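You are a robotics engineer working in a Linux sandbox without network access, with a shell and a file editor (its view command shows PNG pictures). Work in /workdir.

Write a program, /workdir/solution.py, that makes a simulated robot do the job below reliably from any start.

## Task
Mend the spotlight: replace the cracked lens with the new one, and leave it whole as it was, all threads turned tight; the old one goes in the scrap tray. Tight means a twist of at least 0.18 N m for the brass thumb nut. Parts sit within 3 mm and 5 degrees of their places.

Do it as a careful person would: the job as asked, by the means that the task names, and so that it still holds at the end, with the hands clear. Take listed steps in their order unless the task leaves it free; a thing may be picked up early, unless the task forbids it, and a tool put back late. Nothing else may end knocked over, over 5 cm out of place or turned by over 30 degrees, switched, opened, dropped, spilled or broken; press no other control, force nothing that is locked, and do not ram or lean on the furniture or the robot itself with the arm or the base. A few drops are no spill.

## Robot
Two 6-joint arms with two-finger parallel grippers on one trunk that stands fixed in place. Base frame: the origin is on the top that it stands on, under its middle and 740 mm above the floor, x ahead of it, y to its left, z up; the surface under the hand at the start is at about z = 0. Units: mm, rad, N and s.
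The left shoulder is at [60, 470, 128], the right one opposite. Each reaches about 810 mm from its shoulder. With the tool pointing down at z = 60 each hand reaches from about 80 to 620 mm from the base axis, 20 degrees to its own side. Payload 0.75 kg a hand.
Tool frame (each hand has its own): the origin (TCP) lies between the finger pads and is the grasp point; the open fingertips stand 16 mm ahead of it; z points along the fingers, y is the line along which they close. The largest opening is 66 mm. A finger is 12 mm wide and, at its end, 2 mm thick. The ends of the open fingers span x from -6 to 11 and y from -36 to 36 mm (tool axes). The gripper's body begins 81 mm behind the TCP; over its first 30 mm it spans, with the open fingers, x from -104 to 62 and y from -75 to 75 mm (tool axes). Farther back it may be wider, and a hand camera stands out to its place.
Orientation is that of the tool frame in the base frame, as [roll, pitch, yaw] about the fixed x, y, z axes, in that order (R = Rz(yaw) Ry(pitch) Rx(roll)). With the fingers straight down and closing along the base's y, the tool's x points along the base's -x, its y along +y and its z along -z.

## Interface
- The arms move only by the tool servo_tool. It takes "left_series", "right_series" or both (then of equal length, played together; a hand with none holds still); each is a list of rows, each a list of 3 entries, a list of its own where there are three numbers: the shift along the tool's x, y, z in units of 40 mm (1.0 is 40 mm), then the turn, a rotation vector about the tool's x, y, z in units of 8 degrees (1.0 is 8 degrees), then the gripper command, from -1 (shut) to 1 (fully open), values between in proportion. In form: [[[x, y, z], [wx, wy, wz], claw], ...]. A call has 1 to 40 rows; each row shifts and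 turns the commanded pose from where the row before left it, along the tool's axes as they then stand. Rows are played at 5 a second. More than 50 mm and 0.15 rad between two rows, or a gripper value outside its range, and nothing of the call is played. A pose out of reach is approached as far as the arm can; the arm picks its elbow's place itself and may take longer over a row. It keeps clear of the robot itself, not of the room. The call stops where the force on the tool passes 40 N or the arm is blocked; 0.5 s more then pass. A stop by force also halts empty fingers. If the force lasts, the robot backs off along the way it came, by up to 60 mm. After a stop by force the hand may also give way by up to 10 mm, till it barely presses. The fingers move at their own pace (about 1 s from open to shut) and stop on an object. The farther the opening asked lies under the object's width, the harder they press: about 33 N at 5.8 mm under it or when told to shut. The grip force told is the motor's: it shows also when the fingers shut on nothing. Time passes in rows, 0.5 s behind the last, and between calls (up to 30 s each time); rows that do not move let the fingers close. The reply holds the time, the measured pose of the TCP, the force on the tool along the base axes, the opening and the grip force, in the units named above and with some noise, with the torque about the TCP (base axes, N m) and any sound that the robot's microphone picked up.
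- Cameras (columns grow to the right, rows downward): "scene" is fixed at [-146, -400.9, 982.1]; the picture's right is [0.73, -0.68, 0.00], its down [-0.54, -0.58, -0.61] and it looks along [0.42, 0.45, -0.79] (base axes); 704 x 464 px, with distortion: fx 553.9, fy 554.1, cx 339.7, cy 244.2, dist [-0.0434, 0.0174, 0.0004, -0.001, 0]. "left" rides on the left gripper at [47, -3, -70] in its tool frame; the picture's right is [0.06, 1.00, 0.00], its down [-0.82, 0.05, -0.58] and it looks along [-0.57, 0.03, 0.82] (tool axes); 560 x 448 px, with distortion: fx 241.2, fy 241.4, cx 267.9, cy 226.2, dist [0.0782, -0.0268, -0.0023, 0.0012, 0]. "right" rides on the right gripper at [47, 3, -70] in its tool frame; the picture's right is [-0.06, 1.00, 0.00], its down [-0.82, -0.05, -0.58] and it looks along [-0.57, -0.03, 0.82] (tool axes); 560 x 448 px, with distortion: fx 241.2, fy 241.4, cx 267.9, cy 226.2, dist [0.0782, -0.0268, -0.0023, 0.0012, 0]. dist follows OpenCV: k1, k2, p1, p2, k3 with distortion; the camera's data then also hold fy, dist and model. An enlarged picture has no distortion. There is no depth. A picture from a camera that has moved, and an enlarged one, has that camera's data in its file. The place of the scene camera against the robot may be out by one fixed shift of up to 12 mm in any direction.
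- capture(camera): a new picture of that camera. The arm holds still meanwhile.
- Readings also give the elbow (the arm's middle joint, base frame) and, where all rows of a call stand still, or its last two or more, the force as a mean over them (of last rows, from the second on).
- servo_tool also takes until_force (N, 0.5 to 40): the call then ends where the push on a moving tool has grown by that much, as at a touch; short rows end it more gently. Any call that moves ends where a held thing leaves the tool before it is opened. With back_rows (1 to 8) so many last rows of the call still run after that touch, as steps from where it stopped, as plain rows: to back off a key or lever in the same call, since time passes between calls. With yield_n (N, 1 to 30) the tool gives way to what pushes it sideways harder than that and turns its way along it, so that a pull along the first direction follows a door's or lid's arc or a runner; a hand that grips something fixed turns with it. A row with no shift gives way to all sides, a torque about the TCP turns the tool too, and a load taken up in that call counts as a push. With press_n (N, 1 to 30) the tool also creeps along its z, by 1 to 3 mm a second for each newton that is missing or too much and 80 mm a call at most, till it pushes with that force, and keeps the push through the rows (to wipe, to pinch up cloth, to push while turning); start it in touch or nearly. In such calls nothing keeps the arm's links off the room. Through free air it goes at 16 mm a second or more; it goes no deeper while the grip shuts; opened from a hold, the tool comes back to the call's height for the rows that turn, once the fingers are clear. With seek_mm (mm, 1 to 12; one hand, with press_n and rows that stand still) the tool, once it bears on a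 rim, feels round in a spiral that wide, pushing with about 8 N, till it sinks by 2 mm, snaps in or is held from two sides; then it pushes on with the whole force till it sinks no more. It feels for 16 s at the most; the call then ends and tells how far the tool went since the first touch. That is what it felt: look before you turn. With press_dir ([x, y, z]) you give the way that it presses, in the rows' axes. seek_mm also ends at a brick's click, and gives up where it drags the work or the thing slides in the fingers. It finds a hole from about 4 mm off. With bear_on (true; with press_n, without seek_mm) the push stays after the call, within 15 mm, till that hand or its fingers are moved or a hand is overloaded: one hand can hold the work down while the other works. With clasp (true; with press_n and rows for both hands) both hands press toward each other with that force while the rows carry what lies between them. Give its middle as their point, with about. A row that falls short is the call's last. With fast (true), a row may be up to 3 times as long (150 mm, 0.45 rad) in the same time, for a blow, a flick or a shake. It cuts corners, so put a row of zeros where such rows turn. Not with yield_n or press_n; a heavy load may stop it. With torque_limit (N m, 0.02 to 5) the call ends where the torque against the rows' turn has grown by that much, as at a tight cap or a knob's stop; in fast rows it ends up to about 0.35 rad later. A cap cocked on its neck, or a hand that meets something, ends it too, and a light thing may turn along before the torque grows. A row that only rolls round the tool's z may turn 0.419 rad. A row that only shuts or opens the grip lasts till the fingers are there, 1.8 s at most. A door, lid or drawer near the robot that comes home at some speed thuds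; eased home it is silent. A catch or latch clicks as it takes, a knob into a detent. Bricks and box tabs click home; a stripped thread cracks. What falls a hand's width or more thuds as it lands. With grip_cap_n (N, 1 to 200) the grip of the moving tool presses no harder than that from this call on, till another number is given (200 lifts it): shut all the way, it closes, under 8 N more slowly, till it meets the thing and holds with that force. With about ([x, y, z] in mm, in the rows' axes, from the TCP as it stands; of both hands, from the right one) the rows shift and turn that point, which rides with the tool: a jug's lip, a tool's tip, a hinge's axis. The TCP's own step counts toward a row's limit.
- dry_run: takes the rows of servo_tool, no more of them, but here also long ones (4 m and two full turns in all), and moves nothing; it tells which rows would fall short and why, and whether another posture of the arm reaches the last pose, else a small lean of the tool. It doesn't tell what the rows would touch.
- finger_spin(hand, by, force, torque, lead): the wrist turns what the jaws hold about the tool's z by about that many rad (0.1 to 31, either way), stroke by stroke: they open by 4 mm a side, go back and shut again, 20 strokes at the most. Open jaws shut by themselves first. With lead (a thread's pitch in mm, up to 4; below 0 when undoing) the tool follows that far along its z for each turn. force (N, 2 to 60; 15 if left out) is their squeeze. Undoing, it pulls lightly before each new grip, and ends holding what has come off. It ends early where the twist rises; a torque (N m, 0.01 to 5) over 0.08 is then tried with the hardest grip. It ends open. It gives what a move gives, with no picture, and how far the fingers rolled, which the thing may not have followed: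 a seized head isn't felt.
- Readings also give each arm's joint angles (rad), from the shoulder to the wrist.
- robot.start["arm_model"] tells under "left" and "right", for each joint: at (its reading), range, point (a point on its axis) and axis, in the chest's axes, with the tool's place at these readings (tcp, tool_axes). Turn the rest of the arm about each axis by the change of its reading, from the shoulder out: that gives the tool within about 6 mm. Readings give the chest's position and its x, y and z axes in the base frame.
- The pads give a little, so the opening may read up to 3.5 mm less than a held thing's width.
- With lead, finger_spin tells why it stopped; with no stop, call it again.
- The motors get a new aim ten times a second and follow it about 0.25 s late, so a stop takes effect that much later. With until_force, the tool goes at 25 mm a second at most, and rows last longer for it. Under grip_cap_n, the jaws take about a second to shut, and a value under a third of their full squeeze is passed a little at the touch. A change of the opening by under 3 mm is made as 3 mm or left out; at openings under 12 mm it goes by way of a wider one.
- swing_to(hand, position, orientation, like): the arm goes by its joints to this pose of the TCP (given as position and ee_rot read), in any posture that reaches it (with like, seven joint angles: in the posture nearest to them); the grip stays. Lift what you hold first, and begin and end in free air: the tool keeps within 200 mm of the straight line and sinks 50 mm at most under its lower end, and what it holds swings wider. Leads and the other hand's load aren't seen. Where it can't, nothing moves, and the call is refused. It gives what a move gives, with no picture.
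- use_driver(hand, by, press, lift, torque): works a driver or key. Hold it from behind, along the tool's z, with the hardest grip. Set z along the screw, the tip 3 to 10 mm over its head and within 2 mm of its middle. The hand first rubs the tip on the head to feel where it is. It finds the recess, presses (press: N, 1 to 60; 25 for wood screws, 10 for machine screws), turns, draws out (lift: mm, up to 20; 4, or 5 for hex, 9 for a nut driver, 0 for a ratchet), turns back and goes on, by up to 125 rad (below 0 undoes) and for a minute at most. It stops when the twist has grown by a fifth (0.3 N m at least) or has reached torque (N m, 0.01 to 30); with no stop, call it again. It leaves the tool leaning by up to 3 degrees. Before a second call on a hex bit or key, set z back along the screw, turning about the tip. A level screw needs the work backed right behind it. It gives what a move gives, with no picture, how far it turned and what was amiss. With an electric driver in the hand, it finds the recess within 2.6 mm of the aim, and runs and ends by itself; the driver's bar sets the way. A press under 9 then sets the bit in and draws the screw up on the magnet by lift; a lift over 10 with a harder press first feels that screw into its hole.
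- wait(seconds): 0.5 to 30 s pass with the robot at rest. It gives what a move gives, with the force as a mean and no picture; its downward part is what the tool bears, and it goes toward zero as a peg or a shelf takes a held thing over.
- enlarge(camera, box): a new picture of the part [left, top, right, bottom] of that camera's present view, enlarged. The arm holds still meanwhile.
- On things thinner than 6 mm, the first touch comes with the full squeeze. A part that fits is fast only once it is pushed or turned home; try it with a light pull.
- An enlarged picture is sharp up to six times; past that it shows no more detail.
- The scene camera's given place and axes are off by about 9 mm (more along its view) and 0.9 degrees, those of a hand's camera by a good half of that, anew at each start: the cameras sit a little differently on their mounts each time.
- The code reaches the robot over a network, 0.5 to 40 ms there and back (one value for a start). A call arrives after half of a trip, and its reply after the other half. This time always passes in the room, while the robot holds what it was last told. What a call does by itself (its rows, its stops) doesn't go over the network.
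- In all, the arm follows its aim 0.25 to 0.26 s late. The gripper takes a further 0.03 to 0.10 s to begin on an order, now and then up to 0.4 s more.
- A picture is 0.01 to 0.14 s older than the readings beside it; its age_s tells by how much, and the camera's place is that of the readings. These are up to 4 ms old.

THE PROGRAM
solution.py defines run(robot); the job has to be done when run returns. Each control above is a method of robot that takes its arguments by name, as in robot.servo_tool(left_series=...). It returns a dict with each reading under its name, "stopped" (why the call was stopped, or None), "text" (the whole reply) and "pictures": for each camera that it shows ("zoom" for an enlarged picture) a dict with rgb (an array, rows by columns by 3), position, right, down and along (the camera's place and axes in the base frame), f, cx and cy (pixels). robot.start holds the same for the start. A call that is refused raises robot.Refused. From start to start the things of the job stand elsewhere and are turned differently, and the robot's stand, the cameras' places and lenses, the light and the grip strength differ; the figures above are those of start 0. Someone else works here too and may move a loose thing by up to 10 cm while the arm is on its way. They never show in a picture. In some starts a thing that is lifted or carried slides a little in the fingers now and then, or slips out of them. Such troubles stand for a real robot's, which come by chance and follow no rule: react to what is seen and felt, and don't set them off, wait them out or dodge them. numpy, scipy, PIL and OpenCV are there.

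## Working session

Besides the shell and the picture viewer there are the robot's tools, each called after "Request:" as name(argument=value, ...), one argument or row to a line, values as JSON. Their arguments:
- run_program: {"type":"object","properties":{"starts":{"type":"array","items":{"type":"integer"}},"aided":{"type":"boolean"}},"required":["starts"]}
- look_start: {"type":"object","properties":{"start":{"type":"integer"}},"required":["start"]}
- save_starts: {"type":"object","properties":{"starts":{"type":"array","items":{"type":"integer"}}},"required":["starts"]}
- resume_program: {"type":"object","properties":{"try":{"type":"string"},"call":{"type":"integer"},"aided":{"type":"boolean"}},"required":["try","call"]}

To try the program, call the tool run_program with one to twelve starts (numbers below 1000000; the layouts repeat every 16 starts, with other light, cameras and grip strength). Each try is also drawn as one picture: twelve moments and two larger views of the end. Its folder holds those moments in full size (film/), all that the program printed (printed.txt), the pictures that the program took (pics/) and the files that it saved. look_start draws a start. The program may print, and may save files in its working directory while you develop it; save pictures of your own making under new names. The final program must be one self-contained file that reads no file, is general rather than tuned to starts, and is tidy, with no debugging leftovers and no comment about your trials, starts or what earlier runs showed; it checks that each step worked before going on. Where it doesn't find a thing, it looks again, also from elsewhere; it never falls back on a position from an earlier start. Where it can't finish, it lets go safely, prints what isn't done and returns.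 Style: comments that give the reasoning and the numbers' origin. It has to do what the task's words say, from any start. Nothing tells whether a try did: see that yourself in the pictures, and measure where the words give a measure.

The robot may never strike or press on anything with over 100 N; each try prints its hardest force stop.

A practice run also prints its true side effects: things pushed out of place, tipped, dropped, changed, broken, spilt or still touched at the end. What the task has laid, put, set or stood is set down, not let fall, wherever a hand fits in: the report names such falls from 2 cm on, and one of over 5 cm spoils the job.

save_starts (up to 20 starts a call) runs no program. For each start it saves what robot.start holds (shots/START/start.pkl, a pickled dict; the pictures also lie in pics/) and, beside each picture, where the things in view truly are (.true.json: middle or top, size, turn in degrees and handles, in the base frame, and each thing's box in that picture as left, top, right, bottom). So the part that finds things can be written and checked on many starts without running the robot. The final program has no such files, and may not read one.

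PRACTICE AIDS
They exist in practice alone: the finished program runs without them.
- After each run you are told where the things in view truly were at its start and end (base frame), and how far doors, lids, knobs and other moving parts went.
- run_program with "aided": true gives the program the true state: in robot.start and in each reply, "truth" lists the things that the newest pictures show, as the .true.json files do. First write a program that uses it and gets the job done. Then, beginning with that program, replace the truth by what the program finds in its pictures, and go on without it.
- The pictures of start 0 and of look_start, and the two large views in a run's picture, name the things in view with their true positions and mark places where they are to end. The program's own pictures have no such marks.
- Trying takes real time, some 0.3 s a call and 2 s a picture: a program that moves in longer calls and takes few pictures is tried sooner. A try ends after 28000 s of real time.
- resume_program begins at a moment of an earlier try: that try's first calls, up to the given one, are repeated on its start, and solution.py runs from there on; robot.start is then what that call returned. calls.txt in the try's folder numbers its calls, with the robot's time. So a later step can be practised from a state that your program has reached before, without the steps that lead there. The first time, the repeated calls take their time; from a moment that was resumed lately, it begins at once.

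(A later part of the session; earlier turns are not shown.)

```bash
cd /workdir/dev; cat src/f_control.py src/g_room.py src/g_turning.py
```

```text
class Mishap(Exception):
    """A step went wrong and may be tried again."""


class Trouble(Exception):
    """The job can't be finished."""


# The arm's lengths are those of robot.start['arm_model'].
UPPER_ARM, FOREARM, HAND = 306., 300., 200.
REACH = UPPER_ARM + FOREARM - 16    # shoulder to wrist, with some left for corrections
NEAREST = 170.                      # shoulder to wrist, seen from above
WOUND = 2.8                         # rad that the wrist is rolled either way; its stops are at 3.05
OPEN = 66.
SPOT_PIVOT = np.array([0., 0., 150.])


class Arm:
    """One arm. Its readings come from the motors and are off by some mm and degrees, so it learns
    its errors from pictures of the spotlight and of its own fingers. Poses called true include them."""

    # Likely size of the errors: joint zeros, sag (rad per N m), camera mount, spotlight's x, y and yaw.
    PRIOR = np.r_[np.array([.3, 1.5, 1.5, 2.5, 2.5, 2.5]) * DEG, [.004] * 4, six(6., .5), [30, 30, 10 * DEG]]

    def __init__(self, robot, side):
        self.robot, self.side = robot, side
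        self.chain = Chain(robot.start, side)
        self.shoulder = self.chain.forward(self.chain.at)[2][1]
        self.errors, self.spot_guess, self.sightings = np.zeros(19), np.eye(4), []
        self.origin = np.eye(4)
        self.claw, self.load, self.gripped = 1., None, 0.
        self.take(robot.start)
        self.aim = self.read.copy()     # the commanded pose, in the readings' terms
        self.home = self.tool
        self.view = Picture(robot.start['pictures'][side])
        self.told_mount = inv(self.read) @ self.view.pose
        self.table = table_chroma(self.view)
        self.prepare(self.place(self.view))

    # -- readings

    def take(self, reply):
        self.reply = reply
        self.read = self.origin @ frame(Rotation.from_euler('xyz', reply[self.side + '_ee_rot']).as_matrix(),
                                        reply[self.side + '_position'])
        # Joint angles and pose are both rounded; together they are finer than either.
        q = np.array(reply[self.side + '_joint angles'])[JOINTS]
        J = self.chain.jacobian(q)
        JW = J.T / six(.1, .04) ** 2
        self.q = q + np.linalg.solve(JW @ J + np.eye(6) / 6e-4 ** 2, JW @ gap(self.chain.forward(q)[0], self.read))
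        self.width = reply[self.side + '_width']
        self.force, self.moment = (np.array(reply[self.side + k]) for k in ('_wrist_force', '_moment'))

    def slack(self, weights):
        return self.errors[:6] + np.r_[0, self.errors[6:10], 0] * weights

    def tool_at(self, q):
        return self.chain.forward(q + self.slack(self.chain.weights(q)))[0]

    @property
    def tool(self):
        return self.tool_at(self.q)

    @property
    def height(self):
        return self.tool[2, 3]

    @property
    def mount(self):
        return moved(self.told_mount, self.errors[10:16])

    @property
    def spot(self):
        x, y, yaw = self.errors[16:]
        return moved(self.spot_guess, np.array([x, y, 0, 0, 0, yaw]))

    def bearing(self, point):
        """The yaw at which the wrist is unrolled over that point."""
        return np.arctan2(point[1] - self.shoulder[1], point[0] - self.shoulder[0])

    def rolled(self, point, roll):
        return hand_down(*point, self.bearing(point) - roll)

    def posture(self, poses):
        """For tool poses: the wrist, the elbow, the wrist's roll, and the mm left before the arm gets
        to one of its limits. The roll grows as the tool turns clockwise, seen from above."""
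        ahead, across = poses[:, :3, 2], poses[:, :3, 1]
        wrist = poses[:, :3, 3] - HAND * ahead
        length = np.linalg.norm(wrist - self.shoulder, axis=1, keepdims=True)
        out = (wrist - self.shoulder) / length
        up = UP - out * out[:, 2:]
        up /= np.linalg.norm(up, axis=1, keepdims=True) + 1e-9
        run = (length ** 2 + UPPER_ARM ** 2 - FOREARM ** 2) / (2 * length)
        elbow = self.shoulder + run * out + np.sqrt(np.maximum(UPPER_ARM ** 2 - run ** 2, 0)) * up
        hinge = np.cross(wrist - elbow, ahead)
        bend = np.arctan2(np.linalg.norm(hinge, axis=1), ((wrist - elbow) * ahead).sum(1))
        roll = np.arctan2((np.cross(hinge, across) * ahead).sum(1), (hinge * across).sum(1))
        # The wrist bends by 2.2 rad at most. Nearly straight or bent back, it would spin the forearm.
        twist = np.arctan2(np.hypot(hinge[:, 2], (hinge * out).sum(1)), (hinge * np.cross(UP, out)).sum(1))
        leeway = np.min([2.5 * (REACH - length[:, 0]), np.linalg.norm((wrist - self.shoulder)[:, :2], axis=1) - NEAREST,
                         200 * (WOUND + .05 - abs(roll)), 500 * (2.14 - bend), 150 * (bend - .5), 60 * (2 - twist)], 0)
        return wrist, elbow, roll, leeway

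    def roll_at(self, pose):
        return self.posture(pose[None])[2][0]

    def reaches(self, pose):
        return self.posture(pose[None])[3][0] > 0

    # -- calibration

    def learn(self, picture, seen, fit, on_arm):
        """Adds a sighting (the pose seen of the spotlight's or the fingers' pivot) and solves anew."""
        floor = six(.25, (.15, .25, .1)) if on_arm else six(.05, .1)     # what the models leave unexplained
        spread = np.linalg.inv(fit.information + np.diag(six(30., 20.) ** -2)) + np.diag(floor ** 2)
        self.sightings.append((picture.q if on_arm else None, self.chain.weights(picture.q),
                               inv(picture.pose) @ seen, np.linalg.inv(spread)))
        for _ in range(3):
            A = np.diag(self.PRIOR ** -2.)
            b = -A @ self.errors
            for sighting in self.sightings:
                miss, J = self.miss(*sighting[:3])
                weight = sighting[3] / max(1., np.sqrt(miss @ sighting[3] @ miss) / 4)     # outliers count less
                A += J.T @ weight @ J
                b -= J.T @ weight @ miss
            self.errors += np.linalg.solve(A, b)

    def miss(self, q, weights, seen):
        """How far a sighting lies from where it should, and how that changes with the errors."""
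        J = np.zeros((6, 19))
        if q is None:
            tool, expected = np.eye(4), shift(*TIP_PIVOT)
        else:
            q = q + self.slack(weights)
            tool, expected = self.chain.forward(q)[0], self.spot @ shift(*SPOT_PIVOT)
            J[:, :6] = self.chain.jacobian(q, expected[:3, 3])
            J[:, 6:10] = J[:, 1:5] * weights[1:5]
            J[(0, 1, 5), (16, 17, 18)] = -1
        camera, axes = tool @ self.mount, tool[:3, :3]
        J[:3, 10:13] = J[3:, 13:16] = axes
        J[:3, 13:16] = np.cross(axes.T, expected[:3, 3] - camera[:3, 3]).T
        return gap(expected, camera @ seen), J

    def adopt(self, spot):
        """Shifts this arm's world so that the spotlight stands where the other arm has it."""
        motion = spot @ inv(self.spot)
        self.origin, self.chain.chest, self.aim = (motion @ T for T in (self.origin, self.chain.chest, self.aim))
        self.shoulder, self.spot_guess, self.errors[16:] = apply(motion, self.shoulder), spot, 0
        self.take(self.reply)

    def learn_fingers(self):
        """The fingers' edges tie the camera to the tool."""
        picture = self.look(apply(self.tool, finger_edges(self.width)[:, :3]), 45)
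        picture.pose, picture.free[:] = self.mount, 1
        fit = fit_fingers(picture, self.width)
        log('fingers', self.side, fit, gap(shift(*TIP_PIVOT), fit.motion @ shift(*TIP_PIVOT)) * KK)  #D
        keep('fingers', picture, S=fit.motion, width=self.width)  #D
        if fit.score > .8:
            self.learn(picture, fit.motion @ shift(*TIP_PIVOT), fit, False)
        return fit.score > .8

    # -- pictures

    def look(self, points=None, margin=10):
        """A picture of the hand camera, enlarged round the world points if there are any."""
        self.take(self.robot.wait(seconds=.5))      # the picture is older than the readings
        if points is not None:
            box = self.view.box(apply(self.view.pose @ inv(self.tool @ self.mount), points), margin)
            return self.prepare(self.place(Picture(self.robot.enlarge(camera=self.side, box=box)['pictures']['zoom'])))
        picture = self.prepare(self.place(Picture(self.robot.capture(camera=self.side)['pictures'][self.side])))
        if self.load:
            picture.hide(apply(self.tool @ self.load.held, self.load.outline))
        return picture

    def place(self, picture):
        picture.q = self.q if picture.q is None else picture.q
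        picture.tool = self.tool_at(picture.q)
        picture.pose = picture.tool @ self.mount
        return picture

    def prepare(self, picture):
        finger_mask(picture, self.width)
        picture.tint = chroma(picture) - self.table
        return picture

    # -- motion

    def play(self, aims, step=25., turn=.12, **options):
        """Sends the command straight through the aims, step mm or turn rad a row at most.
        False if one of the options ended the call."""
        steps = [self.aim]
        for aim in aims:
            way = gap(steps[-1], aim)
            count = int(np.ceil(max(1, np.linalg.norm(way[:3]) / step, np.linalg.norm(way[3:]) / turn)))
            for _ in range(count):
                steps.append(moved(steps[-1], way / count))
        return all(self.send(steps[first:first + 40], options) for first in range(1, len(steps), 40))

    def send(self, aims, options):
        steps = [inv(a) @ b for a, b in zip([self.aim] + aims, aims)]
        rows = [[(step[:3, 3] / 40).tolist(), (rotvec(step[:3, :3]) / (8 * DEG)).tolist(), self.claw] for step in steps]
        self.take(self.robot.servo_tool(**{self.side + '_series': rows}, **options))
        # After a stop, and also after a row that has fallen short, the robot goes on from where it has got to.
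        stopped, short = self.reply['stopped'], 'out of reach' in self.reply['text']
        self.aim = self.read.copy() if stopped or short else aims[-1]
        if self.load and self.width < max(self.gripped - 7, self.gripped / 2):
            part, self.load = self.load, None
            part.lose(self.tool @ part.held)
            raise Mishap(f'the {part.name} has left the fingers')
        if stopped and not options:
            raise Mishap(f'a move was stopped: {stopped}')
        if short and np.linalg.norm(gap(aims[-1], self.read) / six(10., 5.)) > 1:
            raise Mishap(f"the {self.side} arm can't get there")
        return not stopped

    def go(self, poses, step=25.):
        """Moves through true poses; friction leaves it a few mm off the last."""
        aims, q = [], self.q
        for pose in poses:
            q = self.chain.inverse(pose, q)
            if q is None:
                raise Mishap('a pose is out of reach')
            aims.append(self.chain.forward(q - self.slack(self.chain.weights(q)))[0])
        self.play(aims, step)
        # The command itself is never told. Friction pulls now this way, now that, so on average the
        # arm comes to rest on it.
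        self.aim = moved(self.aim, .2 * gap(self.aim, self.read))

    def nudge(self, way, step=4., **options):
        """Shifts the command by a world shift, and a turn if there is one."""
        return self.play([moved(self.aim, np.r_[way, np.zeros(6 - len(way))])], step, **options)

    def glide(self, pose, stages=(.5, .65, 1.)):
        """Goes ahead to a true pose in stages, each making up for most of what it is off to the side.
        Joints that stick follow small corrections only while they are on the move anyway."""
        for share in stages:
            way = gap(self.tool, pose)
            ahead = pose[:3, 2] * (way[:3] @ pose[:3, 2])
            self.nudge(np.r_[share * ahead + .8 * (way[:3] - ahead), .7 * way[3:]], 5.)
        return gap(self.tool, pose)

    def sink(self, floor, step=2.5):
        """Goes on down till the tool bears on something; False if it gets to floor without that."""
        stalled = 0.
        while self.height > floor:
            before = self.height
            self.nudge(-step * UP)
            stalled = max(0., stalled + step - 1.5 * (before - self.height))
            log('      sink', self.tool[:3, 3], round(stalled, 1), self.force)  #D
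            # Friction alone reads up to about 5 N; each mm of stall presses with some 3 N.
            if self.force[2] > 20 or stalled > (1.5 if self.force[2] > 9 else 4 if self.force[2] > 5 else 8):
                return True
        return False

    def rise(self, height, step=8.):
        self.nudge(max(0., height - self.height) * UP, step)

    def roll(self, angle, way=(0, 0, 0), turn=.4, **options):
        """Rolls about the tool's z, clockwise from above if positive, while shifting by way."""
        return self.play([shift(*np.multiply(way, k / 2)) @ self.aim @ upright(0, 0, 0, angle * k / 2)
                          for k in (1, 2)], 25., turn, **options)

    def grip(self, width, **options):
        self.claw = float(np.clip(2 * width / OPEN - 1, -1, 1))
        self.play([self.aim], **options)


# ---------------------------------------------------------------- free space

MARGIN = 25.        # mm kept from things where there is room: a moving arm is up to 15 mm off its way
NEVER = 100.        # the cost of what can't be done


def hand_spheres(width):
    """Spheres that make up a hand with that opening: x, y, z in the tool frame, the radius, and how high
    the middle has to stay over the table."""
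    fingers = [(x, side * (width / 2 + y), z, r) for side in SIDES for x, y, z, r in
               ((3, 2, 12, 5), (1, 5, -4, 9), (-1, 10, -25, 14), (-3, 14, -50, 19), (-3, 18, -70, 20))]
    rail = [(x, y, -98, 17) for x in (-18, 5, 28) for y in (-58, -29, 0, 29, 58)]
    cameras = [(-50, 0, -106, 25), (-80, 0, -106, 25), (-80, 0, -135, 25), (46, 0, -75, 17), (46, 0, -97, 17)]
    spheres = np.array(fingers + rail + cameras + [(0, 0, z, 38) for z in (-135, -170, -HAND)], float)
    return np.c_[spheres, spheres[:, 3] + 3 + .07 * (12 - spheres[:, 2])]       # 4 degrees of doubt


def load_spheres(part, held, height=15.):
    """Points on the outline of a held part, as spheres of no size."""
    points = apply(held, part.outline[::4])
    return np.c_[points, np.tile((0, height), (len(points), 1))]


def placed(spheres, poses):
    return poses[:, None, :3, 3] + spheres[:, :3] @ poses[:, :3, :3].transpose(0, 2, 1)


class Room:
    """How high things stand on the top. A line of sight that ends on the bare table is free all
    the way; what no picture has shown to be free counts as taken."""

    CELL, FAR = 5., 70.
    TALL = 290.     # nothing on the top is higher than the leaflet's stand

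    def __init__(self):
        self.cells = grid(np.arange(-100, 760, self.CELL), np.arange(-680, 620, self.CELL))
        self.forget()

    def forget(self):
        self.heights = np.full(self.cells.shape[:2], self.TALL)

    def carve(self, picture, doubt=1):
        """doubt: the pixels by which the camera's pose may be off."""
        table = ndimage.binary_closing(is_table(picture), iterations=2)       # specks and scratches
        table = ndimage.binary_erosion(table & (picture.free > 0), iterations=doubt + 1)
        for z in (0, 10, 20, 32, 46, 62, 80, 100, 120, 140, 165, 190, 215, 240, 265):
            open_to = self.heights > z
            points = self.cells[open_to] + z * UP
            free = picture.shows(points) & picture.sample(table, points)
            self.heights[open_to] = np.where(free, z, self.heights[open_to])

    def covered(self, pose, half_x, half_y):
        x, y, _ = np.moveaxis(apply(inv(pose), self.cells + pose[2, 3] * UP), -1, 0)
        return (abs(x) < half_x) & (abs(y) < half_y)

    def lift_out(self, part):
        """Takes a loose part, with the low shadow that it leaves in the pictures, out of the map."""
        near = self.covered(part.pose, *(part.size[:2] / 2 + 20))
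        self.heights[near & (self.heights < part.size[2] + 30)] = 0

    def clear_under(self, part):
        """Where a part has come to lie, nothing else is higher."""
        outline = apply(part.pose, part.outline)
        hull = cv2.convexHull(np.transpose(self.index(outline)[1::-1]).astype(np.int32))
        under = ndimage.binary_dilation(cv2.fillConvexPoly(np.zeros(self.heights.shape, np.uint8), hull, 1), iterations=2)
        self.heights[under] = np.minimum(self.heights[under], max(0, outline[:, 2].min() - 3))

    def index(self, points):
        cells = np.round((points - self.cells[0, 0]) / self.CELL).astype(int)
        return tuple(np.moveaxis(np.clip(cells, 0, np.array(self.cells.shape[:2] + (79,)) - 1), -1, 0))

    def furnish(self, things):
        """Works out each point's distance to the map and to things, a list of (part, pose)."""
        heights = self.heights.copy()
        for part, pose in things:
            if part.stands(pose):
                heights[self.covered(pose, *(part.size[:2] / 2 + 8))] = 0     # its model is better than the map
        heights = ndimage.grey_opening(heights, 3)      # what is this thin is only a gap between the views
        for part, pose in things:
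            near, sky = np.linalg.norm((self.cells - pose[:3, 3])[..., :2], axis=2) < 110, 1e5
            tops = sky * (1 - first_hit([(part.solids, pose)], pose[:3, 3] + sky * UP, self.cells[near]))
            heights[near] = np.maximum(heights[near], np.round(tops, 1))
            points = apply(pose, part.outline)
            np.maximum.at(heights, self.index(points)[:2], points[:, 2])
        self.level = heights
        flat = np.stack([cv2.distanceTransform((heights <= max(z - self.CELL / 2, 0)).astype(np.uint8), cv2.DIST_L2, 5)
                         for z in np.arange(79) * self.CELL], -1)
        flat = (np.minimum(flat, self.FAR / self.CELL) * self.CELL) ** 2
        squares = flat.copy()
        for k in range(1, int(self.FAR / self.CELL)):
            np.minimum(squares[..., k:], flat[..., :-k] + (k * self.CELL) ** 2, out=squares[..., k:])
        self.distance = np.sqrt(squares) - np.maximum(0, heights[..., None] - np.arange(79) * self.CELL)

    def in_sight(self, eye, cells):
        """Which of the marked cells the map has bare and in view from there."""
        cells = cells.copy()
        for z in np.arange(0, min(eye[2], self.TALL), 8):
            points = self.cells[cells]
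            cells[cells] = self.distance[self.index(points + (eye - points) * z / eye[2])] > 6
        return cells

    def clearance(self, arm, poses, spheres):
        """For each tool pose, the least distance of the hand and the forearm to anything. It falls
        below zero inside things, and also where the pose gets too low or out of reach."""
        poses = np.asarray(poses)
        points = placed(spheres, poses)
        hand = (self.distance[self.index(points)] - spheres[:, 3]).min(1)
        wrist, elbow, _, leeway = arm.posture(poses)
        forearm = self.distance[self.index(np.linspace(wrist, elbow, 10, axis=1)[:, 1:7])].min(1) - 35
        # As dry_run tells, the arm keeps its hand 100 mm off the lowest 100 mm of its first joint's axis.
        off_axis = points - arm.shoulder * (1, 1, 0) - np.clip(points[..., 2:], 0, 100) * UP
        base = (np.linalg.norm(off_axis, axis=2) - spheres[:, 3] - 100)[:, spheres[:, 3] > 0].min(1)
        over_table = MARGIN + 8 * (points[..., 2] - spheres[:, 4]).min(1)
        return np.min([hand, forearm, base, MARGIN + leeway, over_table], axis=0)

    def route(self, arm, goal, spheres):
        """Tool poses to the goal, and the clearance of each, the present pose first.

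        A way runs through three corners (x, y, z, roll, lean). Its cost is its length, each mm counting
        more the farther it comes within the margin of anything. The plain ways, straight or up, across
        and down, are tried first; if the best is tight, the best few are varied at random, ever less.
        """
        def state_of(pose):
            level, roll = rot(-lean_of(pose)) @ pose[:3, :3], arm.roll_at(pose)
            turn = wrap(arm.bearing(pose[:3, 3]) - np.arctan2(-level[0, 1], level[1, 1]) - roll)
            return np.r_[pose[:3, 3], roll + turn, lean_of(pose)[:2]]

        a, b = state_of(arm.tool), state_of(goal)
        sweep = np.array([1, 1, 1, 100, 200, 200])      # mm that the hand's corners go for a unit of each
        low = np.min([a, b, (-np.inf, -np.inf, np.inf, -WOUND, -.25, -.25)], axis=0)
        high = np.max([a, b, (np.inf, np.inf, 370, WOUND, .25, .25)], axis=0)

        def spread(corners, count):
            """Poses at equal steps along each way, and the ways' lengths."""
            ways = np.array([[a, *way, b] for way in corners])
            runs = np.cumsum(np.linalg.norm(np.diff(ways, axis=1, prepend=ways[:, :1]) * sweep, axis=2) + 1e-6, axis=1)
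            states = np.vstack([np.array([np.interp(np.linspace(0, run[-1], count), run, c) for c in way.T]).T
                                for way, run in zip(ways, runs)])
            bearing = np.arctan2(states[:, 1] - arm.shoulder[1], states[:, 0] - arm.shoulder[0])
            turn = (Rotation.from_rotvec(np.pad(states[:, 4:], ((0, 0), (0, 1))))
                    * Rotation.from_rotvec((bearing - states[:, 3])[:, None] * UP))
            poses = np.tile(np.eye(4), (len(states), 1, 1))
            poses[:, :3, :3], poses[:, :3, 3] = turn.as_matrix() @ hand_down(0, 0, 0)[:3, :3], states[:, :3]
            return poses, runs[:, -1]

        def cost(corners):
            poses, lengths = spread(corners, 36)
            tight = np.maximum(0, MARGIN - self.clearance(arm, poses, spheres)).reshape(-1, 36)
            return lengths * (1 + .1 * (tight ** 2).mean(1)), tight.max(1)

        corners = np.array([np.linspace(a, b, 5)[1:4]] * 25)
        corners[1:, 0], corners[1:, 2] = a, b
        corners[1:, :, 2] = np.maximum(corners[1:, :, 2], np.linspace(low[2], high[2], 24)[:, None])
        corners[1::2, 1, 4:] = 0
        costs, tight = cost(corners)
        ends = max(0, MARGIN - self.clearance(arm, [arm.tool, goal], spheres).min())
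        chance = np.random.default_rng(0)
        for width in np.geomspace(90, 8, 16) if tight[costs.argmin()] > ends + 4 else ():
            best = np.argsort(costs)[:10]
            changes = (chance.normal(size=(80, 3, 6)) * (chance.random((80, 3, 1)) < .5)
                       + chance.normal(size=(80, 1, 6)) * (chance.random((80, 1, 1)) < .4))
            varied = np.clip(np.repeat(corners[best], 8, 0) + changes * width * (1, 1, .7, .01, 1e-3, 1e-3), low, high)
            corners, costs, tight = (np.concatenate([old[best], new])
                                     for old, new in zip((corners, costs, tight), (varied, *cost(varied))))
        best = corners[[costs.argmin()]]
        poses = spread(best, int(spread(best, 2)[1][0] / 11.5) + 2)[0]
        return poses, self.clearance(arm, poses, spheres)


# ---------------------------------------------------------------- turning a fallen part upright

PAD = shift(3, 0, 11)       # the middle of the pads' ends in the tool frame


def opening_for(width, spare=20):
    return min(OPEN, width + spare)


def standoff(part, hold):
    """How far back from a hold the fingertips are 14 mm short of the part."""
    points = apply(inv(hold), part.outline)
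    return 17.5 + 14 - points[abs(points[:, 0]) < 20, 2].min()


def strain(tools, taking=False):
    """How awkward tool poses are: about 1 for a lean of 45 degrees, and over NEVER where the hand gets too near
    the table. When it takes something its camera, which is turned 35 degrees toward -x, should look down."""
    spheres = hand_spheres(OPEN)
    low = (placed(spheres, tools)[..., 2] < spheres[:, 4]).any(1)
    lean, view = (np.degrees(np.arccos(np.clip(-tools[:, 2, :3] @ axis, -1, 1))) for axis in (UP, (-.57, 0, .82)))
    return NEVER * (low | (lean > 65)) + (lean / 45) ** 2 + taking * (view / 75) ** 2


class Turning:
    """The ways to hold a part, as tool poses in its frame. The hand's body lets it lean by 44 degrees one way
    and 53 the other, so a part that lies on its back is set down on its edge in between."""

    def __init__(self, part):
        self.rests = np.array([rest @ turned(z=turn) for rest in part.rests for turn in (0, 180)])
        ways = []
        for rank, (pinch, width) in enumerate(part.pinches):
            spheres = hand_spheres(opening_for(width))
            for turn, angle, flip in itertools.product((0, 180), range(0, 360, 10), (0, 180)):
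                hold = turned(z=turn) @ pinch @ turned(y=angle) @ turned(z=flip) @ inv(PAD)
                if (cdist(apply(hold, spheres[:, :3]), part.outline).min(1) > spheres[:, 3] - 1.5).all():
                    ways.append((hold, width, rank))
        self.holds, self.widths, ranks = map(np.array, zip(*ways))
        laying, taking = (np.array([strain(rest @ self.holds, flag) for rest in self.rests]) for flag in (False, True))
        # From each rest the cheapest way to upright is worked out backward. A new grip counts 3.
        self.left_to_do = np.where(self.rests[:, 2, 2] > .99, 0, NEVER)
        for _ in range(4):
            self.after = (laying + self.left_to_do[:, None]).min(0) + .15 * ranks
            self.left_to_do = np.minimum(self.left_to_do, 3 + (taking + self.after).min(1))
        self.next_hold = self.holds[(taking + self.after).argmin(1)]
```

```bash
cd /workdir/dev; sed -n 1,250p src/h_job.py
```

```text
# ---------------------------------------------------------------- looking round

SIDE_VIEWS = (0., 2.1, -2.1)    # rolls of the wrist that have its camera look all round
SURE = .7                       # a match this good needs no second look


def blobs_of(marks):
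    labels, count = ndimage.label(ndimage.binary_closing(ndimage.binary_opening(marks, np.ones((2, 2))), iterations=2))
    return [labels == k + 1 for k in range(count)]


def corners_of(half_x, half_y):
    return np.array(list(itertools.product((-half_x, half_x), (-half_y, half_y), (0,))))


class Bench:
    """What is where, and how the hands get there."""

    def __init__(self, robot):
        self.robot, self.room = robot, Room()
        self.right, self.left = Arm(robot, 'right'), Arm(robot, 'left')
        self.body = Part('spotlight', BODY, (85, 169, 200), oblong(42.5, 75), DECK_Z)
        self.tray = Part('scrap tray', TRAY, (120, 150, 30), oblong(60, 75), 30, is_red)
        # The fingertips are 17.5 mm ahead of the TCP. They end 5 mm above a nut's foot, 4 mm above the
        # lens's seat, 5 mm below the retainer's plate and half way down the shade's short flaps.
        # The tipped poses are the faces of each part's convex hull.
        across, through = turned(z=90), turned(x=90)
        self.old_lens, self.new_lens = (
            Part(name, LENS, (52, 52, 18), disc(26), 18, width=52, grip_z=27.5, seat=shift(z=DECK_Z),
                 depth=SEAT_TOP - DECK_Z, tipped=[turned(y=turn) for turn in turns],
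                 pinches=[(shift(z=z), 52) for z in (12, 6)])
            for name, turns in (('cracked lens', [90]), ('new lens', [90, 180])))      # scrap may lie on its back
        self.new_lens.seated = False
        self.retainer = Part('retainer', RETAINER, (56, 146, 23), oblong(27.75, 73.1, 21), 23, width=55.5,
                             grip_z=30.5, grip_yaw=np.pi / 2, seat=shift(z=DECK_Z), depth=STUD_TOP - DECK_Z,
                             tipped=[turned(y=90), turned(x=90), turned(x=180)],
                             pinches=[(shift(0, 0, 19.5) @ across, 55.5), (shift(0, 57, 11.5) @ across, 55.5)]
                             + [(shift(x, 57, 11.5) @ through, 23) for x in (-13, 13)])
        self.shade = Part('shade', SHADE, (76, 146, 53), oblong(27.9, 73.1, 22), 4, width=56, grip_z=31,
                          grip_yaw=0., seat=shift(z=SHADE_Z), depth=STUD_TOP - SHADE_Z,
                          tipped=[turned(y=78.2), turned(x=132.6), turned(x=180)],
                          pinches=[(shift(z=20), 56), (shift(0, 52, 3) @ across, 56)]
                          + [(shift(x, 57, 2) @ through, 4) for x in (-15, 15)])
        self.nuts = [Part(name, NUT, (26, 26, 17), disc(13), 17, width=26, grip_z=22.5,
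                          seat=shift(0, side * STUD_Y, NUT_Z), depth=STUD_TOP - THREAD_TOP,
                          tipped=[turned(y=50), turned(y=90), turned(y=180)],
                          pinches=[(shift(z=z), 26) for z in (11.5, 14, 6.5)] + [(shift(z=8.5) @ through, 17)])
                     for name, side in (('right nut', -1), ('left nut', 1))]
        self.parts = [self.old_lens, self.new_lens, self.retainer, self.shade, *self.nuts]
        self.found = False

    @property
    def spot(self):
        return self.right.spot

    def stack(self, spot, without=None):
        """The spotlight as it is put together just now."""
        return [(BODY, spot)] + [(part.solids, spot @ part.seat) for part in self.parts
                                 if part.seated and part is not without]

    def known(self):
        """Each thing whose place is known, with its pose."""
        things = [(part, part.pose) for part in self.parts + [self.tray] if part.pose is not None]
        if self.found:
            things += [(self.body, self.spot)] + [(part, self.spot @ part.seat) for part in self.parts if part.seated]
        return things

    def furnish(self, without=()):
        self.room.furnish([(part, pose) for part, pose in self.known() if part not in without])

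    def spheres(self, arm):
        hand = hand_spheres(arm.width)
        return np.vstack([hand, load_spheres(arm.load, arm.load.held)]) if arm.load else hand

    def travel(self, arm, goal):
        other = self.left if arm is self.right else self.right
        if np.linalg.norm(gap(other.tool, other.home)[:3]) > 60 and goal is not arm.home:
            self.travel(other, other.home)
        self.furnish()
        now, higher = self.room.clearance(arm, [arm.tool, raised(arm.tool, 30)], self.spheres(arm))
        if now < min(10, higher - 5):       # out of a tight spot before it starts to turn
            log('  rise first', round(now), round(higher))  #D
            arm.rise(arm.height + 30)
        poses, clear = self.room.route(arm, goal, self.spheres(arm))
        log('  travel', arm.side, arm.tool[:3, 3], '->', goal[:3, 3], 'roll', round(arm.roll_at(goal), 2), 'n', len(poses), 'top', round(max(p[2, 3] for p in poses)), 'min', round(clear.min()), np.round(clear[::2]).astype(int).tolist())  #D
        if clear[-1] < 0 or clear.min() < min(5, clear[0] - 3, clear[-1] - 3):
            raise Mishap(f'the {arm.side} hand has no free way')
        # Where it is tight the arm goes slowly, so as not to cut corners.
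        arm.go([pose for i, pose in enumerate(poses[1:], 1)
                if clear[max(0, i - 2):i + 3].min() < 16 or (len(poses) - i) % 2])

    def view_from(self, arm, place, z, turn=0.):
        """Takes the hand to height z, as nearly over a place as reach and obstacles allow."""
        self.furnish()
        bearing, far = arm.bearing(place), np.linalg.norm(place[:2] - arm.shoulder[:2])
        out = np.array([np.cos(bearing), np.sin(bearing)])
        # Kept short of the place, the camera has to face it more squarely.
        choices = [(back + up, arm.rolled((*(arm.shoulder[:2] + (max(far, 200) - back) * out), z + up),
                                          turn * np.interp(back, (40, 120), (1, .35))))
                   for back in range(0, 400, 20) for up in (0, 30, 60, 90)]
        clear = self.room.clearance(arm, [pose for _, pose in choices], self.spheres(arm))
        costs = [cost + NEVER * 100 * (not arm.reaches(pose)) for cost, pose in choices]
        best = np.argmin(costs + 30 * np.maximum(0, MARGIN - clear))
        if clear[best] > 5 and arm.reaches(choices[best][1]):
            self.travel(arm, choices[best][1])

    def scene(self):
        picture = Picture(self.robot.capture(camera='scene')['pictures']['scene'])
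        picture.tint = chroma(picture) - table_chroma(picture)
        return self.align(picture) if self.found else picture

    def align(self, picture):
        """Sets a camera's pose right by the spotlight."""
        pivot = apply(self.spot, SPOT_PIVOT)
        fit = fit_things(picture, self.stack(self.spot), pivot, six(3., .3), span=30)
        log('scene', fit, apply(fit.motion, pivot) - pivot)  #D
        keep('scene', picture, things=self.stack(fit.motion @ self.spot))  #D
        if fit.score > .35:
            picture.pose = inv(fit.motion) @ picture.pose
        return picture

    def tour(self, arm):
        """Places from which an arm's camera covers all that the arm can reach."""
        return [np.array([x, y * np.sign(arm.shoulder[1]), 0.])
                for x, y in ((250, 300), (230, 480), (450, 400), (450, 150), (330, -80), (160, 0), (120, 220))]

    def hunt(self, arm, hints, z, recognise):
        """Looks over each hinted place, then all over the top, till recognise(picture) gives something."""
        for place, turn in [(hint, turn) for hint in hints for turn in (0., 1.5)] + [(at, 0.) for at in self.tour(arm)]:
            self.view_from(arm, place, z, turn)
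            found = recognise(arm.look())
            if found is not None:
                return found
        return None

    # -- the spotlight

    def nut_pairs(self, picture):
        """Poses of the spotlight that two bright nut heads, the studs' distance apart, speak for."""
        head = Part('nut', NUT, (26, 26, 17), disc(13), 17, is_bright)
        heads = [found for found in outline_search(picture, head, NUT_Z, (300, -50), 400) if found[0] > .5]
        pairs = []
        for (first, a), (second, b) in itertools.combinations(heads, 2):
            way = b[:2, 3] - a[:2, 3]
            if abs(np.linalg.norm(way) - 2 * STUD_Y) < 18:
                pairs.append((min(first, second),
                              upright(*(a[:2, 3] + way / 2), 0, wrap(np.arctan2(-way[0], way[1]), np.pi))))
        return [pose for _, pose in best_of(pairs, 4)], [pose for _, pose in heads]

    def recognise_spotlight(self, picture):
        # The leaflet shows nuts too; only the real thing has all its edges in the right places.
        for pose in self.nut_pairs(picture)[0]:
            fit = fit_things(picture, self.stack(pose), apply(pose, SPOT_PIVOT), six(10., 5.), WIDE[1:])
            log('candidate', pose[:2, 3], fit)  #D
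            if fit.score > .45:
                return picture, fit.motion @ pose, fit
        return None

    def sight(self, arm, rough=False):
        """Measures the spotlight from where the hand is, and learns the arm's errors from that."""
        seen = arm.spot
        if rough:       # an arm that doesn't know its errors yet may have it 10 degrees (45 px) off
            seen = fit_things(arm.look(), self.stack(seen), apply(seen, SPOT_PIVOT), six(15., 5.), WIDE[1:],
                              span=45).motion @ seen
        picture = arm.look(apply(seen, corners_of(42, 78) + [[DECK_Z * UP], [200 * UP]]).reshape(-1, 3), 12)
        fit = fit_things(picture, self.stack(seen), apply(seen, SPOT_PIVOT), six(5., 3.) if rough else six(3., 1.5),
                         WIDE[2:] if rough else NARROW, span=15)
        seen = fit.motion @ seen
        log('sight', arm.side, fit, gap(arm.spot @ shift(*SPOT_PIVOT), seen @ shift(*SPOT_PIVOT)) * KK)  #D
        keep('sight', picture, things=self.stack(seen))  #D
        if fit.score > .45:
            arm.learn(picture, seen @ shift(*SPOT_PIVOT), fit, True)
        return fit.score > .45

    def calibrate(self, arm):
        """Sightings with the wrist rolled far apart tell the joints' errors from the camera's.
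        Gives the pictures that it took on the way."""
        own_side = np.sign(arm.shoulder[1])
        for x, y in ((-90, 200), (-160, 90), (60, 250), (-100, 380)):       # the fingers show best over bare table
            self.view_from(arm, apply(self.spot, (x, y * own_side, 0)), 270)
            if arm.learn_fingers():
                break
        else:
            raise Trouble(f"the {arm.side} hand's camera doesn't show the fingers")
        pictures, good = [arm.view, arm.look()], 0
        for y, z, turn in ((0, 270, 0.), (-30, 260, 1.), (20, 250, -1.2), (-55, 240, -2.6), (45, 235, 2.2), (0, 290, -.4)):
            self.view_from(arm, apply(arm.spot, (0, y, 0)), z, turn)
            good += self.sight(arm, rough=good < 3)
            pictures.append(arm.look())
        log('errors', arm.errors[:6] / DEG, arm.errors[6:10] * 1e3, arm.errors[10:16] * KK, arm.spot[:2, 3], yaw_of(arm.spot) / DEG)  #D
        if good < 3:
            raise Trouble(f"the {arm.side} hand's camera doesn't get a clear view of the spotlight")
        arm.adopt(self.spot)
        return [arm.place(picture) for picture in pictures]

    def find_spotlight(self, scene):
        arm = self.right
        self.room.carve(scene, doubt=8)
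        self.room.carve(arm.view, doubt=12)
        found = self.recognise_spotlight(arm.view)
        if found is None:
            hints = self.nut_pairs(scene)[0][:1] + self.nut_pairs(arm.view)[1][:2]
            found = self.hunt(arm, [pose[:2, 3] for pose in hints], 290, self.recognise_spotlight)
        if found is None:
            raise Trouble('the spotlight is nowhere to be seen')
        picture, seen, fit = found
        arm.spot_guess = upright(*apply(seen, SPOT_PIVOT)[:2], 0, yaw_of(seen))
        arm.learn(picture, seen @ shift(*SPOT_PIVOT), fit, True)
        self.found = True

    def survey(self):
        """Finds the spotlight, the tray and the new lens, and maps what else stands about."""
        arm, scene = self.right, self.scene()
        if not self.found:
            self.find_spotlight(scene)
        pictures = self.calibrate(arm)
        pictures += [self.align(scene), self.scene()]
        self.room.forget()
        for picture in pictures:
            self.room.carve(picture)
        for part in (self.tray, self.new_lens):
            finds = [found for picture in pictures for found in outline_search(picture, part, 0, (300, -50), 450)[:1]]
            score, part.pose = max(finds, key=lambda found: found[0], default=(0, None))
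            log('survey', part.name, round(score, 2), None if part.pose is None else part.pose[:2, 3])  #D
            if score < .8 and part is self.tray:
                self.find_tray()
            elif score < .8:
                part.lose(part.pose)
                self.search(part)
            self.room.lift_out(part)

    # -- loose things

    def in_tray(self, points):
        return self.tray.face(*apply(inv(self.tray.pose), points).T[:2])

    def sits(self, part, pose, high):
        """Whether a pose is that of the part's seat, or up to so many mm above it."""
        off = gap(self.spot @ part.seat, pose)
        return (np.hypot(*off[:2]) < 3 and -4 < off[2] < high and tilt_of(pose) < 5
                and (part.round or abs(wrap(off[5], np.pi)) < 5 * DEG))

    def find_tray(self):
        """Looks whether the tray is where it was, and finds it if it isn't."""
        def recognise(picture):
            self.room.carve(picture, doubt=2)
            for score, pose in outline_search(picture, self.tray, 0, arm.tool[:2, 3], 330)[:1]:
                in_view = picture.shows(apply(pose, grid(np.linspace(-60, 60, 9), np.linspace(-75, 75, 9), 30)))
```

```bash
cd /workdir/dev; sed -n 251,500p src/h_job.py
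```

```text
                log('  tray', round(score, 2), round(in_view.mean(), 2), pose[:2, 3])  #D
                if score > .58 * max(in_view.mean(), .5):
                    return pose
            return None

        arm = self.right
        pose = self.hunt(arm, [] if self.tray.pose is None else [self.tray.pose[:2, 3]], 180, recognise)
        if pose is None:
            raise Trouble('the scrap tray is nowhere to be seen')
        self.tray.pose = pose

    def judge(self, picture, part, pose, others):
        """A part's pose as it was fitted, turned over if need be; None if its colour is that of something else.
        A nut's head looks the same both ways up, and only its foot tells. So does a lens's outline, but only
        its top has rings, and the cracked one is brown."""
        if part.solids is NUT:
            inside = picture.within(apply(pose, part.outline))
            if is_brass(picture)[inside].sum() <= .09 * inside.sum():       # in the worst glare it is a sixth
                return None
            ways = [pose, pose @ shift(z=23) @ turned(y=180)]       # the head stays where it is
            fits = [fit_things(picture, [(NUT, way)], part.centre(way), six(2., 2.), WIDE[2:], others) for way in ways]
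            log('  judge', fits)  #D
            # The foot's edges are brass on brass and faint, so it also counts how many edges are explained.
            same, other = (fit.score * fit.count ** .85 for fit in fits)
            return fits[1].motion @ ways[1] if other > same else pose
        eye, over = apply(inv(pose), picture.pose[:3, 3]) - 9 * UP, shift(z=18) @ turned(y=180)
        if part.solids is not LENS or abs(eye[2]) < .5 * np.linalg.norm(eye):
            return pose
        face = pose if eye[2] > 0 else pose @ over

        def colour(z, r):
            return np.log(np.median(picture.sample(picture.smooth, apply(face, around(0, 0, z, r, .7)[:, :3])), 0) + 3)

        # The rings make the brightness ripple by 10 %; the brown glass has 35 % less blue than the rim.
        glass = np.array([colour(16, r) for r in np.arange(5, 18, .25)])
        ripple = np.std(glass[:, 1] - ndimage.gaussian_filter1d(glass[:, 1], 4, mode='nearest'))
        _, green, blue = glass.mean(0) - colour(18, 24)
        log('  judge', round(ripple, 3), round(blue - green, 2))  #D
        if (blue - green < -.22) != (part is self.old_lens):
            return None
        return pose if part is self.old_lens else face if ripple > .015 else face @ over

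    def identify(self, picture, part, guesses, span, sigma):
        """The pose of a part that a close picture shows within span mm of one of the guesses, as (score, pose).
        The list that it gives is empty if none is good enough."""
        others = [(other.solids, pose) for other, pose in self.known()]
        for other, pose in self.known():
            if other.solids is part.solids:
                picture.hide(apply(pose, other.outline))

        def edges_of(pose):
            return distinct(picture, edges_in_view(picture, [(part.solids, pose)], others))

        eye, slid, found = picture.pose[:3, 3], [], []
        for guess in guesses:
            centre = part.centre(guess)
            motion, votes = slide_search(picture, edges_of(guess), int(span * picture.f[0] / np.linalg.norm(centre - eye)))
            way = picture.on_level(picture.project(apply(motion, centre)), centre[2])[0] - centre
            slid.append((votes, shift(*way) @ guess))
        evidence = picture.free * (np.where(is_yellow(picture), 1, is_glare(picture) - 1) if part.solids is NUT
                                   else np.where(is_object(picture), 1, -1))
        info = []  #D
        for _, guess in best_of(slid, 16 + len(slid) // 50):
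            seen = guess
            for reaches in (WIDE, WIDE[2:]):
                fit = fit_edges(picture, lambda motion: edges_of(motion @ seen), part.centre(seen), sigma, reaches)
                seen = fit.motion @ seen
            # A wrong way up may match as well, but then it floats or is sunk into what it lies on.
            off = np.r_[part.bottom(seen) - part.bottom(guess), np.linalg.norm(gap(guess, seen)[3:5])]
            inside, outside = colour_misfit(picture, part, seen, others, evidence)      # the rim alone makes a tenth
            found.append((fit.score * min(1, fit.count / 45) - .01 * ((off / sigma[2:4]) ** 2).sum()
                          - .6 * max(0, inside - .12) - .4 * outside, seen))
            info.append((round(float(found[-1][0]), 2), fit.count, round(tilt_of(guess)), np.round([*off * (1, 57.3), inside, outside], 1).tolist()))  #D
        score, seen = best_of(found, 1)[0]  #D
        log('  identify', part.name, len(guesses), sorted(info)[::-1][:4], part.centre(seen), round(tilt_of(seen)))  #D
        keep('identify ' + part.name, picture, things=[(part.solids, seen)], others=others, guesses=guesses, span=span, sigma=sigma)  #D
        for score, seen in best_of(found, 3):
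            seen = self.judge(picture, part, seen, others) if score > (.4 if part.solids is NUT else .5) else None
            if seen is not None:
                return [(score, seen)]
        return []

    def patches(self, picture, part):
        """The patches of a picture that may be a missing part, each as the points of the table that it hides."""
        cells = self.room.cells

        def marked(image):
            return picture.shows(cells) & picture.sample(image, cells)

        def hidden_by(things):
            return ndimage.binary_dilation(np.any([marked(picture.within(apply(pose, other.outline)))
                                                   for other, pose in self.known() if other in things], axis=0)
                                           | np.zeros(cells.shape[:2], bool))

        self.furnish(without=[self.tray])
        objects, known = marked(is_object(picture)), hidden_by(self.parts + [self.body])
        if part.solids is NUT:      # the leaflet shows brass too, but with paper round it
            brass = marked(ndimage.binary_dilation(is_brass(picture), iterations=2)) & ~hidden_by(self.nuts)
            blobs = [blob for blob in blobs_of(brass) if (objects & ~known)[
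                ndimage.binary_dilation(blob, iterations=4) & ~ndimage.binary_dilation(blob)].mean() < .6]
        else:
            blobs = blobs_of(objects & ~known)
        # Where it touches something else, the map or the part's outline may set it apart.
        blobs += blobs_of(objects & self.room.in_sight(picture.pose[:3, 3], objects))
        area = np.prod(np.sort(part.size)[1:]) / Room.CELL ** 2
        patches = [cells[blob] for blob in blobs if .12 * area < blob.sum() < (10 if part.solids is NUT else 6) * area]
        for score, pose in outline_search(picture, part, 0, picture.pose[:2, 3], 350)[:3] if part.solids is not NUT else ():
            patch = picture.on_level(picture.project(apply(pose, part.outline)), 0)
            if score > .6 and not known[self.room.index(patch.mean(0))[:2]]:
                patches.append(patch)
        apart = cdist(*[np.reshape([patch.mean(0) for patch in patches], (-1, 3))] * 2)
        return [patch for k, patch in enumerate(patches) if (apart[k, :k] > part.radius).all()]

    def footing(self, picture, part, patch):
        """The point that a part would lie on if it were that patch. A nut may lie on the shade."""
        pixel = picture.project(patch.mean(0))
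        high = picture.on_level(pixel, NUT_Z + 8)[0]
        if part.solids is NUT and oblong(32, 77)(*apply(inv(self.spot), high)[:2]):
            return high - 8 * UP
        low = picture.on_level(pixel, part.size[2] / 2)[0]
        return np.r_[low[:2], TRAY_FLOOR * self.in_tray(low)]

    def examine(self, arm, picture, part, patch):
        """A close look at a patch: [(score, pose)] if it is the part, whichever way up."""
        eye, footing = picture.pose[:3, 3], self.footing(picture, part, patch)

        def behind(poses):
            """Shifts each pose so that the part hides the patch."""
            corners = np.array([part.corners(pose) for pose in poses]) - eye
            scale = -eye[2] / np.minimum(corners[..., 2:], -20)
            ways = (patch.mean(0) - eye - (corners * scale).mean(1)) / scale.mean(1)
            return [shift(*way[:2]) @ pose for way, pose in zip(ways, poses)]

        close = arm.look(footing + part.size[2] / 2 * UP + (1.3 * part.radius + 12) * np.r_[np.eye(3), -np.eye(3)], 5)
        found = self.identify(close, part, behind(raised(part.lies(), footing[2])), .4 * part.radius + 6,
                              six((4, 4, 2.5), (3, 3, 6)))
        if not found or found[0][0] < SURE:
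            found += self.identify(close, part, behind(raised(part.leans(), footing[2] + 4)), .7 * part.radius + 6,
                                   six(7., 8.))
        return found

    def look_at(self, arm, place, turn):
        """A picture that has a place between the open fingers, taken with the wrist rolled by about turn."""
        self.furnish()
        ways = np.array(list(itertools.product(np.arange(-9, 10) * .3, (50, 100, 160, 230, 320), (0, 40, 80))))
        poses = np.array([arm.rolled((*place[:2], 220 + place[2] / 4 + up), roll) @ shift(x=short)
                          for roll, short, up in ways])
        clear = self.room.clearance(arm, poses, hand_spheres(OPEN))
        costs = abs(ways - (turn, 0, 0)) @ (80, 1, 1) + 30 * np.maximum(0, MARGIN - clear)
        try:
            self.travel(arm, poses[costs.argmin()])
        except Mishap as mishap:
            print(f'Looking from where the hand is: {mishap}.')
        arm.grip(OPEN)
        picture = arm.look()
        self.room.carve(picture, doubt=2)
        return picture

    def comb(self, arm, part, hints):
        """Looks at each hinted place from three sides, then all over the top, and follows up what it sees
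        on the way. Gives the part's pose, or None."""
        places, visited = hints + self.tour(arm), []
        while places:
            place, found, leads = places.pop(0), [], []
            if any(np.linalg.norm(place - other) < 40 for other in visited):
                continue
            visited.append(place)
            for turn in SIDE_VIEWS:
                picture = self.look_at(arm, place, turn)
                for patch in self.patches(picture, part):
                    footing = self.footing(picture, part, patch)
                    if np.linalg.norm(footing - place) < 60 + part.radius:
                        found += self.examine(arm, picture, part, patch)
                    elif np.linalg.norm(footing[:2] - arm.shoulder[:2]) < REACH + 100:
                        leads.append(footing)
                log('  comb', arm.side, place, turn, [round(float(s), 2) for s, _ in found], np.round(leads).tolist())  #D
                if found and best_of(found, 1)[0][0] > SURE:
                    break
            if found:
                return best_of(found, 1)[0][1]
            places = sorted(places + leads, key=lambda other: np.linalg.norm(other - visited[0]) / (
                3 if other[2] or any(other is lead for lead in leads + hints) else 1))
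        return None

    def on_spotlight(self, part):
        """The pose of a part that lies in its seat, has caught above it or lies beside it, or None."""
        arm, found = self.right, []
        for turn, askew in ((0., 24), (1.4, 88)):
            self.view_from(arm, self.spot[:3, 3], 255, turn)
            picture = self.align(arm.look(apply(self.spot, corners_of(55, 90) + [[DECK_Z * UP], [190 * UP]]).reshape(-1, 3)))
            # The rings and straight edges that belong there must not be taken for the part's.
            for edge in edges_in_view(picture, self.stack(self.spot)):
                picture.hide(edge[:3] + np.outer((-2.5, 2.5), edge[3:]))
            if self.old_lens.seated or self.new_lens.seated:
                picture.hide(apply(self.spot, around(0, 0, DECK_Z + 16, 22, 5)[:, :3]))
            picture.free = cv2.erode(picture.free, np.ones((5, 5)))
            if part.round:
                guesses = [raised(part.seat, part.depth), *raised(part.lies(), SEAT_TOP), *raised(part.rests, DECK_Z)]
            else:
                # It lies flat, or has one end up on a stud, or hangs on both with one side down.
                lifts = ((0, 0, 0), (1, 0, 0), (.5, 12, 0), (.7, 24, 0), (.5, 0, 17), (1, 0, 34), (.8, 10, 20), (.8, -10, 20))
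                guesses = [raised(part.seat, share * part.depth) @ turned(z=yaw) @ turned(side * x, side * y)
                           for yaw in range(-askew, askew + 1, 8) for share, x, y in lifts
                           for side in (SIDES if x or y else (1,))]
            found += self.identify(picture, part, self.spot @ guesses, 75 if part.round else 30, six(6., 6.))
            if found and found[0][0] > SURE:
                break
        return best_of(found, 1)[0][1] if found else None

    def nearest_arms(self, point):
        """The arms that have learnt their errors, the one nearest to a point first."""
        return sorted((arm for arm in (self.right, self.left) if arm.sightings),
                      key=lambda arm: np.linalg.norm((point - arm.shoulder)[:2]))

    def search(self, part):
        """Finds a part that has gone missing."""
        last = self.spot if part.last is None else part.last
        hints = [] if part.last is None else [last[:3, 3] * (1, 1, 0)]
        if last[2, 3] > 100 and np.linalg.norm((last - self.spot)[:2, 3]) < 150:
            if part.solids is NUT:
                hints = [min(((self.spot @ nut.seat)[:3, 3] for nut in self.nuts),
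                             key=lambda stud: np.linalg.norm(stud - last[:3, 3]))] + hints
            else:
                part.pose = self.on_spotlight(part)
        if part.pose is None:
            scene = self.scene()
            hints += [self.footing(scene, part, patch) for patch in self.patches(scene, part)]
            poses = (self.comb(arm, part, hints) for arm in self.nearest_arms(last[:3, 3]))
            part.pose = next((pose for pose in poses if pose is not None), None)
        if part.pose is None:
            raise Trouble(f'the {part.name} is nowhere to be seen')
        if not part.round:      # most likely it has the same end forward
            part.pose = min((part.pose @ turned(z=turn) for turn in (0, 180)),
                            key=lambda pose: np.linalg.norm(gap(last, pose)[3:]))
        if self.sits(part, part.pose, 9 if part in self.nuts else 4):      # a nut may rest on top of the thread
            part.pose, part.seated = None, True
        else:
            self.room.clear_under(part)
```

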